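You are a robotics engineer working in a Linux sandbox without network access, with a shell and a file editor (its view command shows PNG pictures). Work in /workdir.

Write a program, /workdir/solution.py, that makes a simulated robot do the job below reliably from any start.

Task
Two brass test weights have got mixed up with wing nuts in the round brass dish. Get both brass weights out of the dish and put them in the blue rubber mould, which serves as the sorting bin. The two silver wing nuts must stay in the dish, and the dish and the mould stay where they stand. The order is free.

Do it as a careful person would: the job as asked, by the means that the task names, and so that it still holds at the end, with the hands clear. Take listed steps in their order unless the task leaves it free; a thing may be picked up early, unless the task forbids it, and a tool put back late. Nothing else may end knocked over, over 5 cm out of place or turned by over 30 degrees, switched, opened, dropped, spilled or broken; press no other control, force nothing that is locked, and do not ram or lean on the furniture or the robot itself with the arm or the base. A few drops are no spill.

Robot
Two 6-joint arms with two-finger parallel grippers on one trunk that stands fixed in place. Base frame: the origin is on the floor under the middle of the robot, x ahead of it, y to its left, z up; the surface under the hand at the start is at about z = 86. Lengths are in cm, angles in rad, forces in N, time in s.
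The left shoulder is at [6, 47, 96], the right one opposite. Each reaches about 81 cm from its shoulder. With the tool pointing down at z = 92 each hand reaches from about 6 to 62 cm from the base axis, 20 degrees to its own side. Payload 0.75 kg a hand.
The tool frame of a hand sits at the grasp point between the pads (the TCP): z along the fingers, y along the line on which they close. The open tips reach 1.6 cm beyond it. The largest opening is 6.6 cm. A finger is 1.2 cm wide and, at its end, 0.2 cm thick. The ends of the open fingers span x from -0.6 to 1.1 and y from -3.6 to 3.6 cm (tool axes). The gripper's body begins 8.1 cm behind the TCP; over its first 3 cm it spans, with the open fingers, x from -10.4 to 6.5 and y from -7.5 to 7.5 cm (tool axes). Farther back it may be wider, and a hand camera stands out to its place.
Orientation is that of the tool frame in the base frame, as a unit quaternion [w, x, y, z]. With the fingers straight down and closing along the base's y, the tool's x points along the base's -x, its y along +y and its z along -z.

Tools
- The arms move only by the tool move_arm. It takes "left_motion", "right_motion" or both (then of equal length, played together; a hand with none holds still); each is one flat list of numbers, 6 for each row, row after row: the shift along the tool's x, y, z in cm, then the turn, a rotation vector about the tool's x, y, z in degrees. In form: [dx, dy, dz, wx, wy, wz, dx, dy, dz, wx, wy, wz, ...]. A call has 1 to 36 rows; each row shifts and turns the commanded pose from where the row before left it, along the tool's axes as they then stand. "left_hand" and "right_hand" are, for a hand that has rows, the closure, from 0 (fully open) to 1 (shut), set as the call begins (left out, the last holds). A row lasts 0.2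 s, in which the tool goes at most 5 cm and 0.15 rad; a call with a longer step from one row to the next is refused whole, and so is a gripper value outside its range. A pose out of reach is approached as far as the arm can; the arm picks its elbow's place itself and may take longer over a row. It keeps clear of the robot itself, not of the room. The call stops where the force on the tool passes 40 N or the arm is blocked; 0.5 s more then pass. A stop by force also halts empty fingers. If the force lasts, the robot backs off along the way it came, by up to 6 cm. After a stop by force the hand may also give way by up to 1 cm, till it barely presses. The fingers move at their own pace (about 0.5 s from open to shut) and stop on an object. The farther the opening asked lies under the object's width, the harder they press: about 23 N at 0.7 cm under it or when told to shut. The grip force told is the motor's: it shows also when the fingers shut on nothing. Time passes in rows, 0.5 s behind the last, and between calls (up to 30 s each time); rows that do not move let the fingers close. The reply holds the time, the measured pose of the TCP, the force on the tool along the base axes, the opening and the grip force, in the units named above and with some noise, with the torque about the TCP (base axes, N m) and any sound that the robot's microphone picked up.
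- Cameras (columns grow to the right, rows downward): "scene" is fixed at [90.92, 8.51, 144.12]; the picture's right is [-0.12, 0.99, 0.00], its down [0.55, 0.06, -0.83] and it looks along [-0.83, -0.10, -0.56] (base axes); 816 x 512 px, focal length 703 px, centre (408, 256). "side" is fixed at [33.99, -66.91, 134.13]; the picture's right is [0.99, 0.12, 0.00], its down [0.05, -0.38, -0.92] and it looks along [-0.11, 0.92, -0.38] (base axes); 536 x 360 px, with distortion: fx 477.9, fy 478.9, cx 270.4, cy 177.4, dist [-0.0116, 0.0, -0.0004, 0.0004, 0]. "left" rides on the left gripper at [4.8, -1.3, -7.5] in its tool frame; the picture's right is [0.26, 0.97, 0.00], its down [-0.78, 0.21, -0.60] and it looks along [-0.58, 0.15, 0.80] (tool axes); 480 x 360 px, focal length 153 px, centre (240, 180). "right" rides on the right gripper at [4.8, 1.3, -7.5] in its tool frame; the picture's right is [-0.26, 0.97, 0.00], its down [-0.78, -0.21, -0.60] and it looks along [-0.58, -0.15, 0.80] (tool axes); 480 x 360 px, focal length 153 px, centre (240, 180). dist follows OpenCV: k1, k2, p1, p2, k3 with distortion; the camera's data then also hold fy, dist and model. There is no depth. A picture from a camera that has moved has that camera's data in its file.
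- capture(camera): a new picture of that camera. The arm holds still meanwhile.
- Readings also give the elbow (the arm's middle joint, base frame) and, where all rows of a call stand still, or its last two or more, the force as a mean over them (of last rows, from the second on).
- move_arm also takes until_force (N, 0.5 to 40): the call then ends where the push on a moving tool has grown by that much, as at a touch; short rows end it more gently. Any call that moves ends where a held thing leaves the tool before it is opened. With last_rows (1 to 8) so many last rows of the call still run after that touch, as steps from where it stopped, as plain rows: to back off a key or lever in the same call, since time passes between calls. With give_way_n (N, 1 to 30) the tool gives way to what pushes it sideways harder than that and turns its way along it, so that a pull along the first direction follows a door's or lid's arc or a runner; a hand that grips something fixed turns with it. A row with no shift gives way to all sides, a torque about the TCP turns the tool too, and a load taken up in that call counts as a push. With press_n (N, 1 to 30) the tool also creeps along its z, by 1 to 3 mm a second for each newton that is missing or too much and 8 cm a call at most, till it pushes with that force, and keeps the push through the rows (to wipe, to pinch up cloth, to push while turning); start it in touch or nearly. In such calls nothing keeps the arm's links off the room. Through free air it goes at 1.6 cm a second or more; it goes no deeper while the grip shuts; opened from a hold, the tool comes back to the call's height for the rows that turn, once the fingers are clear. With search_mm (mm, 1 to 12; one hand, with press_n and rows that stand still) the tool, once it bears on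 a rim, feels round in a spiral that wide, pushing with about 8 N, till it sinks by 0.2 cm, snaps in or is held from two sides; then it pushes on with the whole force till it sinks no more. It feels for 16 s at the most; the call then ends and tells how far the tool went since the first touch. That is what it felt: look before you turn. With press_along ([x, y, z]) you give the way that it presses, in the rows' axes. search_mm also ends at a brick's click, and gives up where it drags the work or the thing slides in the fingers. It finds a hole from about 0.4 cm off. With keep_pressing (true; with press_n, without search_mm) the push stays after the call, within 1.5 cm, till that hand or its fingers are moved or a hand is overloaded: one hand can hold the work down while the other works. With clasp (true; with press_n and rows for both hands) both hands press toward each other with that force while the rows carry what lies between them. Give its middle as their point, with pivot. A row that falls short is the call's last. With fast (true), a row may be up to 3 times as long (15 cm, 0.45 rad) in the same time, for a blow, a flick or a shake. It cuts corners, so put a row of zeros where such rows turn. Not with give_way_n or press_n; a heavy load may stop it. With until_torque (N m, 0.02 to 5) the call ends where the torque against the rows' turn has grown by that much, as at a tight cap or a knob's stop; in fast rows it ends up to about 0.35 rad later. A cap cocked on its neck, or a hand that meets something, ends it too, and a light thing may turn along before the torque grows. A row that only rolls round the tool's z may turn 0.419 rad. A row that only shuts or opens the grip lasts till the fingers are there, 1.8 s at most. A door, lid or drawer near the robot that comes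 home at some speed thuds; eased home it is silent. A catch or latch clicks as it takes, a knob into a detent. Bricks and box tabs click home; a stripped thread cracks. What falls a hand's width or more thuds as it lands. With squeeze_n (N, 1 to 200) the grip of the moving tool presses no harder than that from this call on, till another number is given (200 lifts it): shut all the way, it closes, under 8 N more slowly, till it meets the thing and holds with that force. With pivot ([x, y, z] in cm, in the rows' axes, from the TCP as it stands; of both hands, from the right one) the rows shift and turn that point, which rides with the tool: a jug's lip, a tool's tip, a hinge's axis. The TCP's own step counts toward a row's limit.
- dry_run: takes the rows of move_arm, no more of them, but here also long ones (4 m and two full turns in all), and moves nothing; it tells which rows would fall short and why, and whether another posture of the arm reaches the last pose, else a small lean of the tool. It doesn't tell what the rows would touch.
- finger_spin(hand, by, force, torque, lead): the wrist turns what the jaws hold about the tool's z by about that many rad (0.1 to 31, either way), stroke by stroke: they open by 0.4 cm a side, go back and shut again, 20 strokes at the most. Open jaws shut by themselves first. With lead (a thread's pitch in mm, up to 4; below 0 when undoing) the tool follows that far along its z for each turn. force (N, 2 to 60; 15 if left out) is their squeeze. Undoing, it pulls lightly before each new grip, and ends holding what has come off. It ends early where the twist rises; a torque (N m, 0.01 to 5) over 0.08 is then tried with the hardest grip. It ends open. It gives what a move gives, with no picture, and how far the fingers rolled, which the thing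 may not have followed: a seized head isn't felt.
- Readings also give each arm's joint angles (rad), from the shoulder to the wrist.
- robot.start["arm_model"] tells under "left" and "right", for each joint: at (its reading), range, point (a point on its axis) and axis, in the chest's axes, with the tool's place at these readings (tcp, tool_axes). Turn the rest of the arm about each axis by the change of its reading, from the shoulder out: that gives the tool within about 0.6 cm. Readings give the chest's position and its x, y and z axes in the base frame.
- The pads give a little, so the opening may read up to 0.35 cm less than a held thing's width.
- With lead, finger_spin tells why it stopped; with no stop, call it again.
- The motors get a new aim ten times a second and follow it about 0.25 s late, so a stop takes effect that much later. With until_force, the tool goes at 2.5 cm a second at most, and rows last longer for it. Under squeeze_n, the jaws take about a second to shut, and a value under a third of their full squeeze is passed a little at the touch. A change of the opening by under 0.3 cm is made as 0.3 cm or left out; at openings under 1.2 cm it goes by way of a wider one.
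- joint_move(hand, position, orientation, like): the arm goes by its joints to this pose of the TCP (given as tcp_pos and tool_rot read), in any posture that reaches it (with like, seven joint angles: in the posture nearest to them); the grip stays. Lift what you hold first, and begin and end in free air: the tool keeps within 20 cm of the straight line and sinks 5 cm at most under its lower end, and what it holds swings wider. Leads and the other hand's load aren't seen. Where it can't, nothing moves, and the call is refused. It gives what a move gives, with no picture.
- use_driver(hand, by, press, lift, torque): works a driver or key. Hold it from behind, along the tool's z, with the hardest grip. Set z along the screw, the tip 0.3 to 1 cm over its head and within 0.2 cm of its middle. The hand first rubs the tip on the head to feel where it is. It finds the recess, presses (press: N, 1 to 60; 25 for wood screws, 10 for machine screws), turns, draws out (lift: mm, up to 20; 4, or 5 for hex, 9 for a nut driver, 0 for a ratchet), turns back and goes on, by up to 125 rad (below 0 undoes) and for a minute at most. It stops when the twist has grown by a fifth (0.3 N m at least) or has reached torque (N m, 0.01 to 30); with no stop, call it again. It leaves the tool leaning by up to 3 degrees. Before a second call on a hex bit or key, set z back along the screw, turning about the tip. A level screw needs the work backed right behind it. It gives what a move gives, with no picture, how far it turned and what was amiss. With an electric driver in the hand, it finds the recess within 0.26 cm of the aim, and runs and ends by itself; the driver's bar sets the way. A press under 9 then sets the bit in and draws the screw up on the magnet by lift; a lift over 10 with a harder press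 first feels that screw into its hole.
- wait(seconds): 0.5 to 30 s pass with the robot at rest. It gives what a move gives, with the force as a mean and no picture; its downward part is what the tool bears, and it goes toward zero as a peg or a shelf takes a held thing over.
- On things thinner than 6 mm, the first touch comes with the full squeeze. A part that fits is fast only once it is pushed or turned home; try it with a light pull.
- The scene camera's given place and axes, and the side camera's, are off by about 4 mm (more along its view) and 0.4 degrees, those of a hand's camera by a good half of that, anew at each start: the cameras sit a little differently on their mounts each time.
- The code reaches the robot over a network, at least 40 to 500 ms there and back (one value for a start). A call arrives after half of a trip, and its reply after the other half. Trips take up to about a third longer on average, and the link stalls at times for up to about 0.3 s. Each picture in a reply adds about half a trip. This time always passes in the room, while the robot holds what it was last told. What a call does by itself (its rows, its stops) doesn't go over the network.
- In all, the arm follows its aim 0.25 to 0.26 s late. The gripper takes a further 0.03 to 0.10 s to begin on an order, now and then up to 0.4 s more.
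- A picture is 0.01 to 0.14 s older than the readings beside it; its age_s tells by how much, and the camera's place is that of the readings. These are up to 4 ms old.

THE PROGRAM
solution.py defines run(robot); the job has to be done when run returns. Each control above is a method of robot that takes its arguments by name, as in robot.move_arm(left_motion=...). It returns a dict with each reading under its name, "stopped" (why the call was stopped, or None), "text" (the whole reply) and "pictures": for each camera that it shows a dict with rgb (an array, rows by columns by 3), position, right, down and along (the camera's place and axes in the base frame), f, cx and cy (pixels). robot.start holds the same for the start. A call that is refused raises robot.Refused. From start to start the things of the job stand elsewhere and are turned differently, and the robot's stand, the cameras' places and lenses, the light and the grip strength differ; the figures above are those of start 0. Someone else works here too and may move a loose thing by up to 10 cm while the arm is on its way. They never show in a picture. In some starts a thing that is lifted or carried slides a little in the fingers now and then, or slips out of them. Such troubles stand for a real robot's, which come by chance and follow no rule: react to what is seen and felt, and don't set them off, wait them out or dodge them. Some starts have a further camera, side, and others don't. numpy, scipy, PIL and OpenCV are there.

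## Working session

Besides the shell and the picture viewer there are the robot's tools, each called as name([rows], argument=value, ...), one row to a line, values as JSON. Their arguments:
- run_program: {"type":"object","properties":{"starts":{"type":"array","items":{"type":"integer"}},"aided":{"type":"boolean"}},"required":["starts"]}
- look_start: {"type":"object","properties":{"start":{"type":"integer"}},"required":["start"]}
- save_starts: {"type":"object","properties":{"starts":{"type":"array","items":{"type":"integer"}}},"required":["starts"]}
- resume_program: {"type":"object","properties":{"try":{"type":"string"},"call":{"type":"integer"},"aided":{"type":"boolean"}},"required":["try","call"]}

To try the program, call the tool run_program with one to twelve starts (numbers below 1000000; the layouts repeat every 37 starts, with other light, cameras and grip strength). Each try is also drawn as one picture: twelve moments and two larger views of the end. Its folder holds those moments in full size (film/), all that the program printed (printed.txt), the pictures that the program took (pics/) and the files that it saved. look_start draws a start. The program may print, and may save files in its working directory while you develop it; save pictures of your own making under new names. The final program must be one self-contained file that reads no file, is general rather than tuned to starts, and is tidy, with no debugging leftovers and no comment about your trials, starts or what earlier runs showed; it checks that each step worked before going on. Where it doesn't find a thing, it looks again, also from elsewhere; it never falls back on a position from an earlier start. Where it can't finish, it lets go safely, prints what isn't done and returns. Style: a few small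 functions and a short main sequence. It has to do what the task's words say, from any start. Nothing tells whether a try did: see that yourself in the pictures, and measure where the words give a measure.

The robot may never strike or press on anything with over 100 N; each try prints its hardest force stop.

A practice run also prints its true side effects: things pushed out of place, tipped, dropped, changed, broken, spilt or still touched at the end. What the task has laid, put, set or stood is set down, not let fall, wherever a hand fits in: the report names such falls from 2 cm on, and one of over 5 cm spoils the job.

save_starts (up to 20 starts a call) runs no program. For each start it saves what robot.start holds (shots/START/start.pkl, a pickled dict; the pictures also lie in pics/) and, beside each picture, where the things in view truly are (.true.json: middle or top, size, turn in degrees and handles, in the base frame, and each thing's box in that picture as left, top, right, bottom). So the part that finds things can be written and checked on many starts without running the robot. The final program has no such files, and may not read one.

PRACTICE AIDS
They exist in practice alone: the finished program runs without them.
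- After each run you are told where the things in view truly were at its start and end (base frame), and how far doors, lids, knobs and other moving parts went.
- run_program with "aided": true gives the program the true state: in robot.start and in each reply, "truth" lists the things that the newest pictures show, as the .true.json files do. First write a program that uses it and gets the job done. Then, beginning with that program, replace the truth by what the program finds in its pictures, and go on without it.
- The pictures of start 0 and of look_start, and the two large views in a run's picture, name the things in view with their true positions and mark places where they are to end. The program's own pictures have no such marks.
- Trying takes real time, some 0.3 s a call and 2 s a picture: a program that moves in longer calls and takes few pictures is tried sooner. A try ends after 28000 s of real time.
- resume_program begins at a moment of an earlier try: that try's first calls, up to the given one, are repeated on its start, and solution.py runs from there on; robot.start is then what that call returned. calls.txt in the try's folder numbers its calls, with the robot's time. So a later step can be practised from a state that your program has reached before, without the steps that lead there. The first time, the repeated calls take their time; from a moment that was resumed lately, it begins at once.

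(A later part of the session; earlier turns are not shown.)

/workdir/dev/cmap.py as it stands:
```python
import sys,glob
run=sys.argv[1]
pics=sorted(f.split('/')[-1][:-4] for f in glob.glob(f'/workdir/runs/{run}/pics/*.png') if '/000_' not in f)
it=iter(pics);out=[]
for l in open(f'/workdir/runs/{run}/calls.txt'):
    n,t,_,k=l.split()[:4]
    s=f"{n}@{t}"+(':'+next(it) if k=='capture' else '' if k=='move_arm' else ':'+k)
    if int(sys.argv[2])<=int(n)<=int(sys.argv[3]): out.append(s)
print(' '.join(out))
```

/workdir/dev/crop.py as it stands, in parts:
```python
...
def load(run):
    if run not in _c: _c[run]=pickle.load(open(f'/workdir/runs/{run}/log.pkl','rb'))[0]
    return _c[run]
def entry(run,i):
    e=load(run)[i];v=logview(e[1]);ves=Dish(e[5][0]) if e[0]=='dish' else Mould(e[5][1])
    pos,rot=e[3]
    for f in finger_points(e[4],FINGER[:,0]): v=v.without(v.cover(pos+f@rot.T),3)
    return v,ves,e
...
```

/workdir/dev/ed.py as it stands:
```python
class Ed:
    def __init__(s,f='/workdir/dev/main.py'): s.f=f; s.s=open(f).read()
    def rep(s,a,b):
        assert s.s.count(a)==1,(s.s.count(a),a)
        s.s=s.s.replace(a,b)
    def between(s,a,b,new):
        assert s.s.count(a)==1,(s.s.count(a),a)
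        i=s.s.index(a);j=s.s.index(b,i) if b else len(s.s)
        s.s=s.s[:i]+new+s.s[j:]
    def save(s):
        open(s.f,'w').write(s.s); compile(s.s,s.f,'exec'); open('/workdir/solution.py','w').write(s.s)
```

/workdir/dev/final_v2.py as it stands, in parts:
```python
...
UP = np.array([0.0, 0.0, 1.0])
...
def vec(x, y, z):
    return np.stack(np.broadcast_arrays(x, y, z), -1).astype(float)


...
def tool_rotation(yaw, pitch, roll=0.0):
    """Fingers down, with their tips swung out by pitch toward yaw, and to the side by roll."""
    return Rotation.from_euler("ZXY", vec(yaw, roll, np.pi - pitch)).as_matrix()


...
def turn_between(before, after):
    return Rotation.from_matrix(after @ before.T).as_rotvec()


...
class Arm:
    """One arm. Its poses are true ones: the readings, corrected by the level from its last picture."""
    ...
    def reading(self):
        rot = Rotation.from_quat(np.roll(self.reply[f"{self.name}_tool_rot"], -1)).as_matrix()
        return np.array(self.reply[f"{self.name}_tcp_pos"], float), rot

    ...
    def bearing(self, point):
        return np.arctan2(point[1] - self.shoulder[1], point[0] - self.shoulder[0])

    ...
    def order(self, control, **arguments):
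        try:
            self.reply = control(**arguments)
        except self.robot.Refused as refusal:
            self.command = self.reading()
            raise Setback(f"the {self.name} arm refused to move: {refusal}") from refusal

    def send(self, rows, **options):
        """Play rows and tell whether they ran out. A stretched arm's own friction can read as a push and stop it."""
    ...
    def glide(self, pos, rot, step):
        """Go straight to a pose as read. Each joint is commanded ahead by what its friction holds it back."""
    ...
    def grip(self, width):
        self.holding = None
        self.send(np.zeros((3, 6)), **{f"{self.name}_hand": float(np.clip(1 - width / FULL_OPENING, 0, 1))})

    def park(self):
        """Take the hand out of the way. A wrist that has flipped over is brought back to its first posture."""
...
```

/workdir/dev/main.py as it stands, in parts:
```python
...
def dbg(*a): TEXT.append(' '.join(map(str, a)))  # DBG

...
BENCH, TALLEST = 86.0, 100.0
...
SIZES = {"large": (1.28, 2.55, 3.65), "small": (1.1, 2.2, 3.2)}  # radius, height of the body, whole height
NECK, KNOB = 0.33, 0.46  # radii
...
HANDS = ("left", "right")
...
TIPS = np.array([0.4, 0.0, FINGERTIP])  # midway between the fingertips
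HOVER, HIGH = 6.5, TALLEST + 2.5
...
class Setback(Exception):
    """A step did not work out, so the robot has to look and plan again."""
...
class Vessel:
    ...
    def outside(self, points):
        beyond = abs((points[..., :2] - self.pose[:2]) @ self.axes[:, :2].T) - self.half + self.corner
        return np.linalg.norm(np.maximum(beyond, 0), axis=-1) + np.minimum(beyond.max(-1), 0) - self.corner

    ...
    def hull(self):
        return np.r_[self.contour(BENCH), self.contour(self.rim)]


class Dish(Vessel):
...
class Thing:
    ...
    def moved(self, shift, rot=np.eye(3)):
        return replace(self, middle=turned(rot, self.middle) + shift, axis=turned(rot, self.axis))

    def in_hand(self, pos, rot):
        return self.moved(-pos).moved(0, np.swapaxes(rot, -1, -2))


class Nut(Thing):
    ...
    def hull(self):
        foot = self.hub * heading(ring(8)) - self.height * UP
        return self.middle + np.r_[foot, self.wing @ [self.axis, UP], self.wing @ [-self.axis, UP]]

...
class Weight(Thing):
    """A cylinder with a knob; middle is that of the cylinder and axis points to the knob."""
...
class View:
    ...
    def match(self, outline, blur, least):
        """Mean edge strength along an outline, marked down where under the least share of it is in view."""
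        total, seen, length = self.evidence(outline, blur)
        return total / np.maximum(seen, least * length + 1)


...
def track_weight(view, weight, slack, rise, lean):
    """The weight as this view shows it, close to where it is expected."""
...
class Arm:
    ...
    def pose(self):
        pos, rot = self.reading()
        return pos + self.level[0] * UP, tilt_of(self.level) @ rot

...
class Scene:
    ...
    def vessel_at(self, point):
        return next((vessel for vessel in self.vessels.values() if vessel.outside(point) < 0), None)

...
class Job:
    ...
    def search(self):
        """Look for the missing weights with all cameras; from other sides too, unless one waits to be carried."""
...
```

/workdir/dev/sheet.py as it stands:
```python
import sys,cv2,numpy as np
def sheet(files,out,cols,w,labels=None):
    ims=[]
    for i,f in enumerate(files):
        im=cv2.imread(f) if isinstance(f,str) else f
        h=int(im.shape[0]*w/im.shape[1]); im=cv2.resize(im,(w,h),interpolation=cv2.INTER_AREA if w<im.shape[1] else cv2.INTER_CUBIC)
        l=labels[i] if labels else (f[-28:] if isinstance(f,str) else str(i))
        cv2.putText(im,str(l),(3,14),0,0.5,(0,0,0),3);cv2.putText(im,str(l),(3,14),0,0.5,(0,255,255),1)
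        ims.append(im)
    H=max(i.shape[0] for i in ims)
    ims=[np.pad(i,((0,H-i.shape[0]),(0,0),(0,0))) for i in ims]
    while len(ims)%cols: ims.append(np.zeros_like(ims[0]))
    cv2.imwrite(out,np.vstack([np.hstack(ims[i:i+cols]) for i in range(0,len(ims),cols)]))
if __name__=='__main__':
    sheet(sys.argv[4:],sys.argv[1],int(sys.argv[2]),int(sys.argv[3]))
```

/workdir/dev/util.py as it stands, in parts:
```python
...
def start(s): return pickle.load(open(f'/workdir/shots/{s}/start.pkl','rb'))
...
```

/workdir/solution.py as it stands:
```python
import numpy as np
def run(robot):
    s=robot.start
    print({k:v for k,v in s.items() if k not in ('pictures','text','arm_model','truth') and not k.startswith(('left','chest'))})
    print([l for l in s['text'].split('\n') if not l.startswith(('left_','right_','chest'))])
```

resume_program(try="035_start242", call=147)

```text
start 242: the program ran to its end; ended at 263 s after 0 calls; force stops 0; side effects: wing nuts tipped; wing nuts was pushed out of place; wing nuts was pushed out of place; picture: runs/038_start242/film.png
truly, at the start (base frame, cm): middle test weight middle [47.8, -5.9, 88.0], turned -3.0 degrees; soap mould middle [47.5, 14.7, 88.5], turned -166.0 degrees; large test weight middle [42.6, -9.7, 88.2], turned -3.0 degrees; wing nut middle [42.8, -5.2, 87.2], turned -3.0 degrees; brass dish middle [45.2, -7.8, 88.9], turned -3.0 degrees; diesel injector middle [47.6, 24.3, 92.5], turned -3.0 degrees; wing nut middle [47.6, -10.4, 87.2], turned -3.0 degrees; diesel injector middle [47.8, 28.3, 92.5], turned -3.0 degrees; diesel injector middle [48.0, 32.3, 92.5], turned -3.0 degrees; injector rack middle [47.9, 30.3, 88.0], turned -3.0 degrees; diesel injector middle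 [48.2, 36.3, 92.5], turned -3.0 degrees; workshop rag middle [43.1, -36.2, 86.1], its own corners [[35.4, -45.2, 86.1], [50.2, -45.3, 86.1], [50.4, -27.6, 86.1], [35.7, -27.5, 86.2]], 100% lying open
truly, at the end (base frame, cm): middle test weight middle [49.0, 14.1, 87.6], turned 17.0 degrees; soap mould middle [47.5, 14.7, 88.5], turned -166.0 degrees; large test weight middle [46.1, -3.3, 87.7], turned -140.0 degrees; brass dish middle [45.0, -7.7, 88.9], turned -2.0 degrees; wing nut middle [46.3, -10.1, 87.0], turned 71.0 degrees; wing nut middle [47.7, -11.3, 87.2], turned 96.0 degrees; battery charger switch middle [70.8, -14.8, 90.5], turned to -0.0 degrees (shut 0.0, open 70.0); diesel injector middle [48.0, 32.3, 92.5], turned -3.0 degrees; diesel injector middle [47.8, 28.3, 92.5], turned -3.0 degrees; diesel injector middle [48.2, 36.3, 92.5], turned -3.0 degrees; diesel injector middle [47.6, 24.3, 92.5], turned -3.0 degrees; injector rack middle [47.9, 30.3, 88.0], turned -3.0 degrees; workshop rag middle [43.1, -36.2, 86.1], its own corners [[35.4, -45.2, 86.1], [50.2, -45.3, 86.1], [50.4, -27.6, 86.1], [35.7, -27.5, 86.2]], 100% lying open; rusty pipe nipple middle [47.8, 50.1, 87.3], turned 87.0 degrees; rusty coach bolt middle [47.5, 55.9, 86.9], turned 88.0 degrees; blow booth door middle [63.9, -39.7, 97.7], turned to 0.0 degrees (shut 0.0, open 105.0)
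truly, parts that move: vice crank turns from 0 (shut) to 360 (open) degrees: 0 at the start, 0 to 0 on the way, 0 at the end; bench vice jaw slides from 0 (shut) to 56 (open) mm: 0 at the start, 0 to 0 on the way, 0 at the end; battery charger switch turns from 0 (shut) to 70 (open) degrees: -0 at the start, -0 to -0 on the way, -0 at the end; blow booth door turns from 0 (shut) to 105 (open) degrees: 0 at the start, 0 to 0 on the way, 0 at the end; injector tester pump lever turns from 0 (shut) to 40 (open) degrees: -0 at the start, -0 to -0 on the way, -0 at the end; pressure pipe union turns from 0 (shut) to 85 (open) degrees: 85 at the start, 85 to 85 on the way, 85 at the end
{'stopped': None, 'clock': 262.8, 'right_tcp_pos': [46.13, -5.53, 96.47], 'right_tool_rot': [-0.183, 0.897, -0.395, -0.08], 'right_wrist_force': [5.2, 3.9, 6.8], 'right_ft_torque': [-0.18, 0.37, 0.06], 'right_gripper_width': 3.98, 'right_gripper_force': 0.1, 'right_joint angles': [0.698, 0.628, 0.0, 1.007, 0.318, 1.255, -1.676], 'right_elbow': [23.21, -32.58, 116.8], "right joints allow a turn about the tool's z of": [4.712, -1.222]}
['clock: 262.8', "right joints allow a turn about the tool's z of: [4.712, -1.222]"]
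```

```bash
cd /workdir && python3 - <<'E'
s=open('dev/final_v2.py').read()
s+='''

def run(robot):
    global LEAD_RANGE
    LEAD_RANGE = LEAD_RANGE * 0
    np.set_printoptions(precision=2, suppress=True, linewidth=200)
    arm = Arm(robot, "right"); Arm(robot, "left").park()
    place = vec(24, 0.7 * arm.shoulder[1], 108); prot = tool_rotation(arm.bearing(place), 0.0)
    over = vec(42, -10, 99); orot = tool_rotation(arm.bearing(over), 0.15)
    def show(tag, p, r):
        at, f = arm.reading(); print(tag, at - p, 1000 * turn_between(r, f))
    for i in range(9):
        arm.glide(place, prot, 3.0); show("park", place, prot)
        if i == 6:
            arm.order(robot.joint_move, hand="right", position=place.tolist(), orientation=np.roll(Rotation.from_matrix(prot).as_quat(), 1).tolist(), like=list(robot.start["right_joint angles"]))
            show("  joint_move", place, prot); print(arm.reply["clock"], arm.reply["stopped"], [l for l in arm.reply['text'].split('\\n') if not l.startswith(('left_','right_','chest'))])
            arm.command = place, prot
            arm.send(np.zeros((2, 6))); show("  zero rows", place, prot)
        arm.glide(over + 3.5 * UP, orot, 3.0)
        arm.glide(over, orot, 1.5); show("      over", over, orot)
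        if i in (3, 4):
            arm.grip(3); arm.grip(0); arm.grip(6.6); show("      grip", over, orot)
        arm.glide(over + 3.5 * UP, orot, 1.0)
'''
open('solution.py','w').write(s)
E
```

```text
(no output)
```

run_program(starts=[242], aided=true)

```text
start 242: the program ran to its end; ended at 86 s after 45 calls; force stops 0; side effects: none; picture: runs/039_start242/film.png
truly, at the start (base frame, cm): middle test weight middle [47.8, -5.9, 88.0], turned -3.0 degrees; soap mould middle [47.5, 14.7, 88.5], turned -166.0 degrees; large test weight middle [42.6, -9.7, 88.2], turned -3.0 degrees; wing nut middle [42.8, -5.2, 87.2], turned -3.0 degrees; brass dish middle [45.2, -7.8, 88.9], turned -3.0 degrees; diesel injector middle [47.6, 24.3, 92.5], turned -3.0 degrees; wing nut middle [47.6, -10.4, 87.2], turned -3.0 degrees; diesel injector middle [47.8, 28.3, 92.5], turned -3.0 degrees; diesel injector middle [48.0, 32.3, 92.5], turned -3.0 degrees; injector rack middle [47.9, 30.3, 88.0], turned -3.0 degrees; diesel injector middle [48.2, 36.3, 92.5], turned -3.0 degrees; workshop rag middle [43.1, -36.2, 86.1], its own corners [[35.4, -45.2, 86.1], [50.2, -45.3, 86.1], [50.4, -27.6, 86.1], [35.7, -27.5, 86.2]], 100% lying open
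truly, at the end (base frame, cm): middle test weight middle [47.8, -5.9, 88.0], turned -3.0 degrees; soap mould middle [47.5, 14.7, 88.5], turned -166.0 degrees; large test weight middle [42.6, -9.7, 88.2], turned -3.0 degrees; brass dish middle [45.2, -7.8, 88.9], turned -3.0 degrees; wing nut middle [42.8, -5.2, 87.2], turned -3.0 degrees; wing nut middle [47.6, -10.4, 87.2], turned -3.0 degrees; diesel injector middle [48.0, 32.3, 92.5], turned -3.0 degrees; diesel injector middle [47.8, 28.3, 92.5], turned -3.0 degrees; diesel injector middle [48.2, 36.3, 92.5], turned -3.0 degrees; diesel injector middle [47.6, 24.3, 92.5], turned -3.0 degrees; workshop rag middle [43.1, -36.2, 86.1], its own corners [[35.4, -45.2, 86.1], [50.2, -45.3, 86.1], [50.4, -27.6, 86.1], [35.7, -27.5, 86.2]], 100% lying open; battery charger switch middle [70.8, -14.8, 90.5], turned to -0.0 degrees (shut 0.0, open 70.0); injector rack middle [47.9, 30.3, 88.0], turned -3.0 degrees; rusty pipe nipple middle [47.8, 50.1, 87.3], turned 87.0 degrees; blow booth door middle [63.9, -39.7, 97.7], turned to 0.0 degrees (shut 0.0, open 105.0); rusty coach bolt middle [47.5, 55.9, 86.9], turned 88.0 degrees
truly, parts that move: vice crank turns from 0 (shut) to 360 (open) degrees: 0 at the start, 0 to 0 on the way, 0 at the end; bench vice jaw slides from 0 (shut) to 56 (open) mm: 0 at the start, 0 to 0 on the way, 0 at the end; battery charger switch turns from 0 (shut) to 70 (open) degrees: -0 at the start, -0 to -0 on the way, -0 at the end; blow booth door turns from 0 (shut) to 105 (open) degrees: 0 at the start, 0 to 0 on the way, 0 at the end
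park [-0.02  0.07 -0.02] [-2.54  1.24 -0.32]
      over [-0.06 -0.03  0.35] [ 2.84 -3.17  4.08]
park [ 0.04 -0.16  0.01] [ 5.08 -2.48  3.46]
      over [-0.06  0.03  0.16] [ 4.18 -0.44  0.6 ]
park [ 0.01 -0.1  -0.08] [ 5.09 -2.48  6.  ]
      over [-0.1  -0.01  0.22] [ 3.12 -3.06  0.4 ]
park [ 0.   -0.11 -0.18] [1.89 0.65 1.57]
      over [-0.07 -0.1   0.26] [ 1.65  0.81 -2.09]
      grip [-0.12 -0.05 -0.14] [ 3.49  1.59 -1.96]
park [-0.01 -0.16 -0.13] [ 3.85 -5.02  1.57]
      over [-0.09 -0.05  0.17] [ 0.37 -2.05  2.16]
      grip [-0.11 -0.03  0.05] [ 2.21 -1.28  2.3 ]
park [ 0.03 -0.1  -0.02] [ 5.74 -4.37  3.46]
      over [-0.05 -0.03  0.19] [ 0.45 -1.86 -0.45]
park [ 0.17 -0.16 -0.02] [ 5.74 -4.36 -0.97]
  joint_move [-0.03 -0.19 -0.05] [ 3.2  -3.13 -0.32]
63.6 None ['clock: 63.6']
  zero rows [-0.06 -0.11 -0.11] [-0.    0.   -0.97]
      over [-0.03 -0.14 -0.41] [-14.24  11.26   5.81]
park [ 0.04  0.11 -0.36] [-12.13  10.63   6.  ]
      over [-0.11 -0.12 -0.88] [-16.77  12.51   3.11]
park [ 0.01 -0.04 -0.52] [-10.24  11.28  -0.32]
      over [-0.13 -0.08 -0.92] [-15.71  15.13   3.31]
```

```bash
cd /workdir && python3 - <<'E'
s=open('dev/final_v2.py').read()
s+='''

def run(robot):
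    global LEAD_RANGE
    LEAD_RANGE = LEAD_RANGE * 0
    np.set_printoptions(precision=2, suppress=True, linewidth=200)
    arm = Arm(robot, "right"); left = Arm(robot, "left"); left.park()
    place = vec(24, 0.7 * arm.shoulder[1], 108); prot = tool_rotation(arm.bearing(place), 0.0)
    over = vec(42, -10, 99); orot = tool_rotation(arm.bearing(over), 0.15)
    def show(tag, p, r):
        at, f = arm.reading(); print(tag, at - p, 1000 * turn_between(r, f))
    for i in range(8):
        arm.glide(place, prot, 3.0); show("park", place, prot)
        if i in (1, 2, 4, 5, 6):
            before = arm.reading()
            arm.reply = robot.move_arm(left_motion=[0, (-1) ** i, 0, 0, 0, 0] * 6, until_force=0.5)
            show("  after left stop: " + str(arm.reply["stopped"])[:(200 if i == 1 else 10)], place, prot)
            arm.reply = robot.wait(seconds=5); show("  waited", place, prot)
            if i > 3: arm.command = before
        arm.glide(over + 3.5 * UP, orot, 3.0)
        arm.glide(over, orot, 1.5); show("      over", over, orot)
        arm.glide(over + 3.5 * UP, orot, 1.0)
'''
open('solution.py','w').write(s)
E
```

```text
(no output)
```

run_program(starts=[242], aided=true)

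```text
start 242: the program ran to its end; ended at 100 s after 43 calls; force stops 0; side effects: none; picture: runs/040_start242/film.png
truly, at the start (base frame, cm): middle test weight middle [47.8, -5.9, 88.0], turned -3.0 degrees; soap mould middle [47.5, 14.7, 88.5], turned -166.0 degrees; large test weight middle [42.6, -9.7, 88.2], turned -3.0 degrees; wing nut middle [42.8, -5.2, 87.2], turned -3.0 degrees; brass dish middle [45.2, -7.8, 88.9], turned -3.0 degrees; diesel injector middle [47.6, 24.3, 92.5], turned -3.0 degrees; wing nut middle [47.6, -10.4, 87.2], turned -3.0 degrees; diesel injector middle [47.8, 28.3, 92.5], turned -3.0 degrees; diesel injector middle [48.0, 32.3, 92.5], turned -3.0 degrees; injector rack middle [47.9, 30.3, 88.0], turned -3.0 degrees; diesel injector middle [48.2, 36.3, 92.5], turned -3.0 degrees; workshop rag middle [43.1, -36.2, 86.1], its own corners [[35.4, -45.2, 86.1], [50.2, -45.3, 86.1], [50.4, -27.6, 86.1], [35.7, -27.5, 86.2]], 100% lying open
truly, at the end (base frame, cm): middle test weight middle [47.8, -5.9, 88.0], turned -3.0 degrees; soap mould middle [47.5, 14.7, 88.5], turned -166.0 degrees; large test weight middle [42.6, -9.7, 88.2], turned -3.0 degrees; brass dish middle [45.2, -7.8, 88.9], turned -3.0 degrees; wing nut middle [42.8, -5.2, 87.2], turned -3.0 degrees; wing nut middle [47.6, -10.4, 87.2], turned -3.0 degrees; diesel injector middle [48.0, 32.3, 92.5], turned -3.0 degrees; diesel injector middle [47.8, 28.3, 92.5], turned -3.0 degrees; diesel injector middle [48.2, 36.3, 92.5], turned -3.0 degrees; diesel injector middle [47.6, 24.3, 92.5], turned -3.0 degrees; workshop rag middle [43.1, -36.2, 86.1], its own corners [[35.4, -45.2, 86.1], [50.2, -45.3, 86.1], [50.4, -27.6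, 86.1], [35.7, -27.5, 86.2]], 100% lying open; battery charger switch middle [70.8, -14.8, 90.5], turned to -0.0 degrees (shut 0.0, open 70.0); injector rack middle [47.9, 30.3, 88.0], turned -3.0 degrees; rusty pipe nipple middle [47.8, 50.1, 87.3], turned 87.0 degrees; blow booth door middle [63.9, -39.7, 97.7], turned to 0.0 degrees (shut 0.0, open 105.0); rusty coach bolt middle [47.5, 55.9, 86.9], turned 88.0 degrees
truly, parts that move: vice crank turns from 0 (shut) to 360 (open) degrees: 0 at the start, 0 to 0 on the way, 0 at the end; bench vice jaw slides from 0 (shut) to 56 (open) mm: 0 at the start, 0 to 0 on the way, 0 at the end; battery charger switch turns from 0 (shut) to 70 (open) degrees: -0 at the start, -0 to -0 on the way, -0 at the end; blow booth door turns from 0 (shut) to 105 (open) degrees: 0 at the start, 0 to 0 on the way, 0 at the end
park [-0.09  0.04 -0.01] [-1.89 -0.65 -4.76]
      over [-0.05 -0.08  0.32] [ 6.66 -1.56  2.52]
park [ 0.02 -0.11 -0.09] [ 2.54 -1.24  3.46]
  after left stop: stopped in row 1 (left hand): the force on the tool changed by as much as was asked; the commanded pose now lies on the row's line, as far along as the tool got [-0.04 -0.19 -0.07] [ 2.54 -1.24  3.46]
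  waited [-0.04 -0.19 -0.08] [ 2.54 -1.24  3.46]
      over [0.19 0.3  0.04] [-0.54 -0.27  4.06]
park [ 0.21  0.3  -0.23] [3.78 1.3  3.46]
  after left stop: stopped in [ 0.15  0.2  -0.22] [3.13 3.19 3.46]
  waited [ 0.15  0.2  -0.22] [3.13 3.19 3.46]
      over [ 0.36  0.62 -0.48] [-6.77  3.43  8.41]
park [ 0.46  0.62 -0.35] [-0.  0.  6.]
      over [ 0.49  0.61 -0.45] [-2.1   3.4   4.17]
park [ 0.6   0.52 -0.4 ] [-1.24 -2.54  7.89]
  after left stop: stopped in [ 0.53  0.43 -0.41] [-3.13 -3.2   7.89]
  waited [ 0.53  0.43 -0.41] [-3.13 -3.2   7.89]
      over [-0.15 -0.06 -0.18] [-9.08  4.94  1.26]
park [-0.01  0.07 -0.2 ] [-2.61  7.56 -0.32]
  after left stop: stopped in [-0.15  0.01 -0.2 ] [-3.26  9.46 -0.32]
  waited [-0.15  0.01 -0.2 ] [-3.26  9.46 -0.32]
      over [-0.21 -0.07 -0.24] [-7.24  5.72  1.4 ]
park [-0.06 -0.02 -0.04] [-5.08  2.48  3.46]
  after left stop: stopped in [-0.12 -0.08 -0.06] [-6.39  6.26  3.46]
  waited [-0.12 -0.08 -0.06] [-6.39  6.26  3.46]
      over [ 0.   -0.15 -0.28] [-8.94  5.   -0.58]
park [ 0.02 -0.04 -0.15] [-5.74  4.37  3.46]
      over [-0.05 -0.11 -0.32] [-6.4   8.08  6.05]
```

```bash
cd /workdir && cat > dev/t42.py <<'E'
import glob,re,numpy as np
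np.set_printoptions(precision=1,suppress=True)
def arr(s): return np.array(s.split(),float)
for f in sorted(glob.glob('/workdir/runs/*/dbg.txt')):
    L=open(f).read().split('\n')
    for i,l in enumerate(L):
        m=re.search(r'gripped ([\d.]+) span ([\d.]+) held \[.*?\] \[(.*?)\]',l)
        if not m: continue
        kind='knob' if float(m[2])<1.2 else 'upright' if abs(float(m[3].split()[2]))>0.7 else 'lying'
        n=0;j=None
        for jj,k in enumerate(L[i+1:]):
            if 'at +' in k: n+=1
            if 'slipped out' in k: j=i+1+jj;break
            if 'release' in k or 'SETBACK' in k: break
        if j is None: continue
        row=re.search(r'row (\d+)',L[j-1]); 
        trip=[x for x in L[:i] if x.startswith('TRIP')]
        if not trip: continue
        w=arr(re.search(r'\[(.*?)\]',trip[-1])[1])
        d=[arr(x[1]) for x in (re.match(r'\s+dish \[(.*?)\].*score (1\.|0\.[89])',x) for x in L[:i]) if x]
        indish=np.linalg.norm(d[-1]-w[:2])<6.8
        nut=lambda X:[(arr(x[1]),arr(x[2])) for x in (re.search(r'nut \[(.*?)\] \[(.*?)\]',x) for x in X if 'found' in x) if x]
        b=nut(L[:i])[-4:];a=nut(L[j:])[:2];out=[]
        for p,ax in a:
            if b:
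                q,bx=min(b,key=lambda t:np.linalg.norm(t[0]-p))
                out.append((round(float(np.linalg.norm(q-p)),1),int(np.degrees(np.arccos(min(1,abs(ax@bx)/np.linalg.norm(ax)/np.linalg.norm(bx)))))))
        if indish: print(f.split('/')[-2],trip[-1].split()[1],kind,'lift' if n==0 else 'transit',row and row[1],out)
E
python3 dev/t42.py; python3 dev/cmap.py 032_start233 15 75
```

```text
013_start3 large upright lift None []
013_start3 large upright lift None []
014_start24 large upright lift 7 []
014_start24 large upright lift 5 []
014_start29 small upright lift 7 []
014_start32 large upright lift 5 []
014_start32 small lying lift 5 []
014_start32 small lying lift 7 []
016_start12 small upright lift 6 []
016_start21 small upright lift 5 []
016_start39 large upright lift 2 []
016_start39 small upright lift 7 []
016_start44 large upright lift 5 []
016_start44 large upright lift 7 []
016_start44 large upright lift 7 []
016_start44 small upright lift 7 []
016_start44 large lying lift 6 []
017_start24 large upright lift 7 []
017_start3 small upright lift 7 []
020_start32 small upright transit 1 [(4.9, 28), (2.7, 54)]
021_start21 small knob transit 6 [(0.4, 0), (0.4, 0)]
022_start34 large knob lift 7 [(0.1, 0), (0.8, 58)]
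022_start34 large lying lift 6 [(0.7, 0), (0.7, 3)]
023_start44 large knob lift 8 [(2.0, 81), (0.1, 0)]
023_start44 small knob transit 1 [(1.0, 1), (0.5, 4)]
023_start44 small lying lift 7 [(0.3, 5), (0.3, 1)]
023_start50 large knob transit 9 [(0.0, 0), (3.1, 21)]
023_start55 small upright transit 1 [(2.2, 53), (0.6, 0)]
023_start69 large knob lift 8 [(0.2, 0), (0.2, 0)]
023_start69 large knob lift 8 [(0.1, 0), (0.1, 13)]
023_start69 large lying lift 8 [(1.0, 1), (1.3, 3)]
026_start50 small upright lift 8 [(0.2, 15), (0.1, 0)]
026_start84 small knob lift 4 [(0.2, 0), (0.4, 0)]
029_start43 small upright lift 8 [(0.5, 31), (0.5, 0)]
029_start60 large upright transit 4 [(0.5, 0), (1.7, 75)]
029_start60 small upright lift 7 [(0.3, 4), (0.5, 0)]
031_start213 large upright lift 8 [(0.1, 4), (0.1, 0)]
031_start213 small upright transit 1 [(0.0, 0), (0.0, 0)]
031_start213 small lying lift 8 [(0.2, 0), (0.2, 0)]
031_start213 large lying lift 8 [(0.3, 4), (1.5, 10)]
031_start216 large upright lift 8 [(0.4, 1), (0.1, 10)]
031_start223 small upright transit 7 [(0.3, 1), (0.0, 1)]
036_start242 large knob lift 8 [(4.1, 12), (0.4, 0)]
15@36.7 16@36.9:020_right 17@38.7 18@41.1 19@42.8 20@45.9 21@47.7 22@48.0:028_right 23@50.3 24@50.6:030_right 25@52.7 26@53.7 27@54.7 28@55.0:035_right 29@56.5 30@56.7:037_right 31@59.0 32@61.4 33@63.6 34@65.0 35@65.2:044_right 36@71.5 37@73.5 38@75.1 39@77.5 40@77.7:051_right 41@80.8 42@81.1:053_right 43@82.8 44@83.0:056_right 45@84.5 46@84.7:058_right 47@86.9 48@89.5 49@92.1 50@94.7 51@94.9:065_scene 52@95.4:066_side 53@98.8 54@101.0 55@102.3 56@102.6:071_right 57@119.9 58@122.1 59@123.9 60@126.4 61@126.7:078_right 62@129.5 63@132.1 64@132.4:081_scene 65@132.8:082_side 66@136.0 67@138.6 68@139.9 69@140.2:087_right 70@156.9 71@163.6 72@165.1 73@167.1 74@167.3:094_right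 75@170.3
```

```bash
cd /workdir/dev && cat > e40.py <<'E'
from ed import Ed
e=Ed()
e.rep('''        self.robot, self.name, self.reply = robot, name, robot.start
''','''        self.robot, self.name, self.reply, self.other = robot, name, robot.start, None
''')
e.rep('''        self.arms = [Arm(robot, name) for name in HANDS]
''','''        left, right = self.arms = [Arm(robot, name) for name in HANDS]
        left.other, right.other = right, left
''')
e.rep('''        self.order(self.robot.move_arm, **{f"{self.name}_motion": np.ravel(rows).tolist()}, **options)
''','''        width = self.width
        self.order(self.robot.move_arm, **{f"{self.name}_motion": np.ravel(rows).tolist()}, **options)
''')
e.rep('''            self.command = self.reading()
        if self.holding and self.width < 0.35:
            self.holding = None
            raise Setback("the weight slipped out")
''','''            self.command, self.other.command = self.reading(), self.other.reading()
        if self.holding and self.width < 0.35:
            self.holding = None
            raise Setback("the weight slipped out")
        if self.holding and self.width < 4 * KNOB < width:
            print("The weight slid down to its knob.")
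            dbg("    SLID", width, self.width, self.reply["clock"])  # DBG
            self.holding = self.dangling(self.pose()[1])
''')
e.rep('''    def safe_height(self, rot):
        """An empty hand crosses over everything. A weight is carried low, just over the rims."""
        if not self.holding:
            return HIGH
        return max(Dish.rim + 1.5 - (self.holding.hull() @ rot[2]).min(), TALLEST + 0.5 - self.camera @ rot[2])
''','''    def dangling(self, rot):
        """The held weight as it would hang from the fingertips by its knob."""
        _, body, height = SIZES[self.holding.name]
        return replace(self.holding, middle=TIPS - (height - 0.5 - body / 2) * rot[2], axis=rot[2])

    def safe_height(self, rot):
        """An empty hand crosses over everything. A weight is carried low, but clears the rims even if it slides."""
        if not self.holding:
            return HIGH
        held, slid = ((weight.hull() @ rot[2]).min() for weight in (self.holding, self.dangling(rot)))
        return max(Dish.rim + 1.5 - held, Dish.rim + 0.6 - slid, TALLEST + 0.5 - self.camera @ rot[2])
''')
e.rep('''if old.outside(thing.middle) < 0]''','''if self.vessel_at(thing.middle) is old]''')
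e.save()
E
python3 e40.py && cat > t43.py <<'E'
from crop import *
L=load('036_start246');ims=[]
for i,e in enumerate(L):
    if e[0]=='mould' and e[4]<1 and i<14:
        v,ves,e=entry('036_start246',i);pos,rot=e[3]
        w=Weight('large',TIPS-(3.65-0.5-1.275)*rot[2],rot[2])
        s=track_weight(v,w.moved(pos,rot),0.4,0.3,0.15);h=s.in_hand(pos,rot)
        print(i,w.middle,w.axis,'->',h.middle,h.axis,round(s.score,2))
E
python3 t43.py
```

```text
Traceback (most recent call last):
  File "/workdir/dev/e40.py", line 14, in <module>
    e.rep('''            self.command = self.reading()
    ~~~~~^^^^^^^^^^^^^^^^^^^^^^^^^^^^^^^^^^^^^^^^^^^^^
  File "/workdir/dev/ed.py", line 4, in rep
    assert s.s.count(a)==1,(s.s.count(a),a)
           ^^^^^^^^^^^^^^^
AssertionError: (0, '            self.command = self.reading()\n        if self.holding and self.width < 0.35:\n            self.holding = None\n            raise Setback("the weight slipped out")\n')
python3.13: can't open file '/workdir/dev/t43.py': [Errno 2] No such file or directory
```

run_program(starts=[246,242,213], aided=true)

```text
start 246: the program ran to its end; ended at 101 s after 43 calls; force stops 0; side effects: none; picture: runs/041_start246/film.png
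truly, at the start (base frame, cm): middle test weight middle [46.3, 8.0, 88.0], turned 6.0 degrees; soap mould middle [48.1, 22.1, 88.5], turned 176.0 degrees; large test weight middle [41.7, 3.5, 88.2], turned 6.0 degrees; diesel injector middle [42.2, 33.3, 92.5], turned 6.0 degrees; diesel injector middle [41.8, 37.3, 92.5], turned 6.0 degrees; diesel injector middle [41.4, 41.2, 92.5], turned 6.0 degrees; diesel injector middle [41.0, 45.2, 92.5], turned 6.0 degrees; injector rack middle [41.6, 39.3, 88.0], turned 6.0 degrees; brass dish middle [44.0, 5.7, 88.9], turned 6.0 degrees; wing nut middle [41.3, 8.0, 87.2], turned 6.0 degrees; wing nut middle [46.7, 3.5, 87.2], turned 6.0 degrees; workshop rag middle [46.6, -27.2, 86.1], its own corners [[40.3, -37.3, 86.1], [54.9, -35.2, 86.1], [52.6, -17.6, 86.1], [38.0, -19.8, 86.2]], 100% lying open; injector tester pump lever middle [68.5, 33.9, 109.9], turned to -0.0 degrees (shut 0.0, open 40.0); rusty pipe nipple middle [38.6, 58.9, 87.3], turned 96.0 degrees; rusty coach bolt middle [37.5, 64.5, 86.9], turned 96.0 degrees; pressure pipe union middle [73.1, 39.9, 108.0], turned to 85.0 degrees (shut 0.0, open 85.0)
truly, at the end (base frame, cm): middle test weight middle [46.3, 8.0, 88.0], turned 6.0 degrees; soap mould middle [48.1, 22.1, 88.5], turned 176.0 degrees; large test weight middle [41.7, 3.5, 88.2], turned 6.0 degrees; wing nut middle [46.7, 3.5, 87.2], turned 6.0 degrees; brass dish middle [44.0, 5.7, 88.9], turned 6.0 degrees; wing nut middle [41.3, 8.0, 87.2], turned 6.0 degrees; workshop rag middle [46.6, -27.2, 86.1], its own corners [[40.3, -37.3, 86.1], [54.9, -35.2, 86.1], [52.6, -17.6, 86.1], [38.0, -19.8, 86.2]], 100% lying open; diesel injector middle [42.2, 33.3, 92.5], turned 6.0 degrees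; diesel injector middle [41.8, 37.3, 92.5], turned 6.0 degrees; diesel injector middle [41.4, 41.2, 92.5], turned 6.0 degrees; diesel injector middle [41.0, 45.2, 92.5], turned 6.0 degrees; injector rack middle [41.6, 39.3, 88.0], turned 6.0 degrees; blow booth door middle [67.6, -27.6, 97.7], turned to 0.0 degrees (shut 0.0, open 105.0); battery charger switch middle [70.9, -2.0, 90.5], turned to -0.0 degrees (shut 0.0, open 70.0); rusty pipe nipple middle [38.6, 58.9, 87.3], turned 96.0 degrees; rusty coach bolt middle [37.5, 64.5, 86.9], turned 96.0 degrees
truly, parts that move: injector tester pump lever turns from 0 (shut) to 40 (open) degrees: -0 at the start, -0 to -0 on the way, -0 at the end; pressure pipe union turns from 0 (shut) to 85 (open) degrees: 85 at the start, 85 to 85 on the way, 85 at the end; vice crank turns from 0 (shut) to 360 (open) degrees: 0 at the start, 0 to 0 on the way, 0 at the end; bench vice jaw slides from 0 (shut) to 56 (open) mm: 0 at the start, 0 to 0 on the way, 0 at the end; blow booth door turns from 0 (shut) to 105 (open) degrees: 0 at the start, 0 to 0 on the way, 0 at the end; battery charger switch turns from 0 (shut) to 70 (open) degrees: -0 at the start, -0 to -0 on the way, -0 at the end
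park [-0.06 -0.07 -0.08] [3.78 1.31 1.13]
      over [-0.08  0.01  0.26] [ 5.52 -4.37  4.79]
park [-0.04 -0.21 -0.23] [ 4.43 -0.58  1.13]
  after left stop: stopped in row 1 (left hand): the force on the tool changed by as much as was asked; the commanded pose now lies on the row's line, as far along as the tool got [-0.15 -0.29 -0.2 ] [3.78 1.31 1.13]
  waited [-0.15 -0.29 -0.2 ] [3.78 1.31 1.13]
      over [ 0.1   0.11 -0.42] [-3.01  5.18  5.92]
park [ 0.12  0.09 -0.31] [3.13 3.2  5.57]
  after left stop: stopped in [ 0.07 -0.01 -0.32] [1.24 2.54 5.57]
  waited [ 0.07 -0.01 -0.32] [1.24 2.54 5.57]
      over [ 0.27  0.47 -0.83] [-7.95 11.75  6.02]
park [ 0.34  0.24 -0.47] [0.58 4.44 5.57]
      over [ 0.3   0.48 -0.53] [-2.03  7.6   8.74]
park [ 0.34  0.33 -0.34] [-0.72  8.21  7.46]
  after left stop: stopped in [ 0.3   0.25 -0.36] [-1.37 10.1   7.46]
  waited [ 0.3   0.25 -0.36] [-1.37 10.1   7.46]
      over [ 0.01 -0.23 -0.26] [-12.47   7.84   1.1 ]
park [-0.16  0.05 -0.16] [-7.04  8.14 -1.41]
  after left stop: stopped in [-0.26 -0.09 -0.19] [-7.69 10.03 -1.41]
  waited [-0.26 -0.09 -0.19] [-7.69 10.03 -1.41]
      over [-0.22 -0.08 -0.49] [-10.72   8.42   3.85]
park [-0.22  0.01 -0.12] [-7.63  3.71 -3.3 ]
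  after left stop: stopped in [-0.32 -0.09 -0.12] [-8.28  5.6  -3.3 ]
  waited [-0.32 -0.09 -0.12] [-8.28  5.6  -3.3 ]
      over [-0.2  -0.23 -0.4 ] [-5.4   6.49  1.39]
park [-0.24 -0.09 -0.34] [-3.85  5.02  1.13]
      over [-0.11 -0.1  -0.32] [-11.     3.97   3.6 ]

start 242: the program ran to its end; ended at 101 s after 43 calls; force stops 0; side effects: none; picture: runs/041_start242/film.png
truly, at the start (base frame, cm): middle test weight middle [47.8, -5.9, 88.0], turned -3.0 degrees; soap mould middle [47.5, 14.7, 88.5], turned -166.0 degrees; large test weight middle [42.6, -9.7, 88.2], turned -3.0 degrees; wing nut middle [42.8, -5.2, 87.2], turned -3.0 degrees; brass dish middle [45.2, -7.8, 88.9], turned -3.0 degrees; diesel injector middle [47.6, 24.3, 92.5], turned -3.0 degrees; wing nut middle [47.6, -10.4, 87.2], turned -3.0 degrees; diesel injector middle [47.8, 28.3, 92.5], turned -3.0 degrees; diesel injector middle [48.0, 32.3, 92.5], turned -3.0 degrees; injector rack middle [47.9, 30.3, 88.0], turned -3.0 degrees; diesel injector middle [48.2, 36.3, 92.5], turned -3.0 degrees; workshop rag middle [43.1, -36.2, 86.1], its own corners [[35.4, -45.2, 86.1], [50.2, -45.3, 86.1], [50.4, -27.6, 86.1], [35.7, -27.5, 86.2]], 100% lying open
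truly, at the end (base frame, cm): middle test weight middle [47.8, -5.9, 88.0], turned -3.0 degrees; soap mould middle [47.5, 14.7, 88.5], turned -166.0 degrees; large test weight middle [42.6, -9.7, 88.2], turned -3.0 degrees; brass dish middle [45.2, -7.8, 88.9], turned -3.0 degrees; wing nut middle [42.8, -5.2, 87.2], turned -3.0 degrees; wing nut middle [47.6, -10.4, 87.2], turned -3.0 degrees; diesel injector middle [48.0, 32.3, 92.5], turned -3.0 degrees; diesel injector middle [48.2, 36.3, 92.5], turned -3.0 degrees; diesel injector middle [47.8, 28.3, 92.5], turned -3.0 degrees; diesel injector middle [47.6, 24.3, 92.5], turned -3.0 degrees; workshop rag middle [43.1, -36.2, 86.1], its own corners [[35.4, -45.2, 86.1], [50.2, -45.3, 86.1], [50.4, -27.6, 86.1], [35.7, -27.5, 86.2]], 100% lying open; injector rack middle [47.9, 30.3, 88.0], turned -3.0 degrees; battery charger switch middle [70.8, -14.8, 90.5], turned to -0.0 degrees (shut 0.0, open 70.0); rusty pipe nipple middle [47.8, 50.1, 87.3], turned 87.0 degrees; blow booth door middle [63.9, -39.7, 97.7], turned to 0.0 degrees (shut 0.0, open 105.0); rusty coach bolt middle [47.5, 55.9, 86.9], turned 88.0 degrees
truly, parts that move: vice crank turns from 0 (shut) to 360 (open) degrees: 0 at the start, 0 to 0 on the way, 0 at the end; bench vice jaw slides from 0 (shut) to 56 (open) mm: 0 at the start, 0 to 0 on the way, 0 at the end; battery charger switch turns from 0 (shut) to 70 (open) degrees: -0 at the start, -0 to -0 on the way, -0 at the end; blow booth door turns from 0 (shut) to 105 (open) degrees: 0 at the start, 0 to 0 on the way, 0 at the end
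park [-0.08  0.05 -0.01] [-0.    0.   -0.32]
      over [-0.1  -0.07  0.27] [ 2.29 -1.08 -0.31]
park [ 0.03 -0.13 -0.05] [ 3.85 -5.02  1.57]
  after left stop: stopped in row 1 (left hand): the force on the tool changed by as much as was asked; the commanded pose now lies on the row's line, as far along as the tool got [-0.07 -0.22 -0.12] [ 3.2  -3.13  1.57]
  waited [-0.07 -0.22 -0.12] [ 3.2  -3.13  1.57]
      over [ 0.17  0.21 -0.11] [-3.16  0.79  3.98]
park [ 0.19  0.22 -0.25] [ 3.2  -3.13  7.89]
  after left stop: stopped in [ 0.14  0.17 -0.24] [ 2.54 -1.24  6.  ]
  waited [ 0.14  0.17 -0.24] [ 2.54 -1.24  6.  ]
      over [ 0.25  0.68 -0.52] [-7.68  5.21 10.3 ]
park [ 0.44  0.57 -0.31] [ 2.54 -1.24 10.44]
      over [ 0.35  0.57 -0.45] [-2.1   3.4   4.17]
park [ 0.5   0.55 -0.44] [-0.    0.    7.89]
  after left stop: stopped in [ 0.4   0.46 -0.41] [-0.65  1.89  7.89]
  waited [ 0.4   0.46 -0.41] [-0.65  1.89  7.89]
      over [-0.21 -0.03 -0.1 ] [-5.77  1.85  3.9 ]
park [-0.09  0.09 -0.18] [-5.74  4.37  6.  ]
  after left stop: stopped in [-0.17 -0.01 -0.2 ] [-6.39  6.26  6.  ]
  waited [-0.17 -0.01 -0.2 ] [-6.39  6.26  6.  ]
      over [-0.15 -0.05 -0.3 ] [-6.18  8.33  1.6 ]
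park [ 0.02 -0.03 -0.08] [-6.98  1.82  1.57]
  after left stop: stopped in [-0.09 -0.12 -0.09] [-7.63  3.71  1.57]
  waited [-0.09 -0.12 -0.09] [-7.63  3.71  1.57]
      over [-0.11 -0.08 -0.25] [-9.65 11.04  4.19]
park [-0.11 -0.2  -0.1 ] [-5.08  2.48  3.46]
      over [-0.13 -0.17 -0.26] [-5.27  6.55 -0.3 ]

start 213: the program ran to its end; ended at 114 s after 43 calls; force stops 0; side effects: none; picture: runs/041_start213/film.png
truly, at the start (base frame, cm): middle test weight middle [53.1, -9.8, 88.0], turned 6.0 degrees; soap mould middle [41.4, 11.6, 88.5], turned 153.0 degrees; large test weight middle [48.5, -14.3, 88.2], turned 6.0 degrees; diesel injector middle [44.7, 25.5, 92.5], turned 6.0 degrees; wing nut middle [48.1, -9.8, 87.2], turned 6.0 degrees; brass dish middle [50.8, -12.0, 88.9], turned 6.0 degrees; diesel injector middle [44.4, 29.5, 92.5], turned 6.0 degrees; wing nut middle [53.5, -14.3, 87.2], turned 6.0 degrees; diesel injector middle [44.0, 33.5, 92.5], turned 6.0 degrees; workshop rag middle [48.8, -35.0, 86.1], its own corners [[42.5, -45.0, 86.1], [57.1, -43.0, 86.1], [54.8, -25.4, 86.1], [40.2, -27.5, 86.2]], 100% lying open; injector rack middle [44.2, 31.5, 88.0], turned 6.0 degrees; diesel injector middle [43.6, 37.5, 92.5], turned 6.0 degrees; vice crank middle [36.0, -59.7, 94.3], turned to 0.0 degrees (shut 0.0, open 360.0); blow booth door middle [69.9, -35.5, 97.7], turned to 0.0 degrees (shut 0.0, open 105.0)
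truly, at the end (base frame, cm): middle test weight middle [53.1, -9.8, 88.0], turned 6.0 degrees; soap mould middle [41.4, 11.6, 88.5], turned 153.0 degrees; large test weight middle [48.5, -14.3, 88.2], turned 6.0 degrees; wing nut middle [48.1, -9.8, 87.2], turned 6.0 degrees; brass dish middle [50.8, -12.0, 88.9], turned 6.0 degrees; wing nut middle [53.5, -14.3, 87.2], turned 6.0 degrees; diesel injector middle [43.6, 37.5, 92.5], turned 6.0 degrees; diesel injector middle [44.0, 33.5, 92.5], turned 6.0 degrees; diesel injector middle [44.4, 29.5, 92.5], turned 6.0 degrees; diesel injector middle [44.7, 25.5, 92.5], turned 6.0 degrees; injector rack middle [44.2, 31.5, 88.0], turned 6.0 degrees; workshop rag middle [48.8, -35.0, 86.1], its own corners [[42.5, -45.0, 86.1], [57.1, -43.0, 86.1], [54.8, -25.4, 86.1], [40.2, -27.5, 86.2]], 100% lying open; rusty pipe nipple middle [41.3, 51.1, 87.3], turned 96.0 degrees; battery charger switch middle [73.2, -9.9, 90.5], turned to -0.0 degrees (shut 0.0, open 70.0); rusty coach bolt middle [40.2, 56.8, 86.9], turned 96.0 degrees; blow booth door middle [69.9, -35.5, 97.7], turned to 0.0 degrees (shut 0.0, open 105.0)
truly, parts that move: vice crank turns from 0 (shut) to 360 (open) degrees: 0 at the start, 0 to 0 on the way, 0 at the end; blow booth door turns from 0 (shut) to 105 (open) degrees: 0 at the start, 0 to 0 on the way, 0 at the end; battery charger switch turns from 0 (shut) to 70 (open) degrees: -0 at the start, -0 to -0 on the way, -0 at the end
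park [ 0.03 -0.17 -0.11] [3.78 1.31 1.51]
      over [-0.01  0.03  0.19] [-0.69 -4.67  2.1 ]
park [-0.02 -0.03 -0.12] [1.89 0.65 1.51]
  after left stop: stopped in row 1 (left hand): the force on the tool changed by as much as was asked; the commanded pose now lies on the row's line, as far along as the tool got [-0.12 -0.16 -0.11] [-1.31  3.78 -0.39]
  waited [-0.12 -0.16 -0.11] [-1.31  3.78 -0.39]
      over [ 0.04  0.28 -0.12] [-2.65  5.49 -0.09]
park [ 0.34  0.21 -0.13] [-6.39  6.26  1.51]
  after left stop: stopped in [ 0.23  0.11 -0.17] [-8.94  7.5  -0.39]
  waited [ 0.23  0.11 -0.17] [-8.94  7.5  -0.39]
      over [ 0.28  0.47 -0.73] [-10.34  13.07   1.76]
park [ 0.73  0.61 -0.41] [-12.19  16.94   3.39]
      over [ 0.37  0.54 -1.16] [-22.86  16.29   5.76]
park [ 0.49  0.61 -0.4 ] [-9.   13.82  5.94]
  after left stop: stopped in [ 0.42  0.48 -0.38] [-9.65 15.71  1.51]
  waited [ 0.42  0.48 -0.38] [-9.65 15.71  1.51]
      over [-0.17 -0.16 -0.07] [-9.23  0.55 -0.7 ]
park [-0.12  0.09 -0.34] [-4.5   6.91 -2.93]
  after left stop: stopped in [-0.19 -0.01 -0.34] [-4.5   6.91 -2.93]
  waited [-0.19 -0.01 -0.34] [-4.5   6.91 -2.93]
      over [-0.1  -0.17 -0.47] [-11.78   5.81   3.93]
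park [-0.04 -0.03 -0.19] [-6.39  6.26 -2.93]
  after left stop: stopped in [-0.09 -0.12 -0.22] [-8.93  7.49 -2.93]
  waited [-0.09 -0.12 -0.22] [-8.93  7.49 -2.93]
      over [-0.19 -0.17 -0.22] [-8.3   3.1   1.33]
park [-0.25  0.04 -0.25] [-5.8  10.69  3.39]
      over [-0.16 -0.18 -0.28] [-10.78   4.23  -0.58]
```

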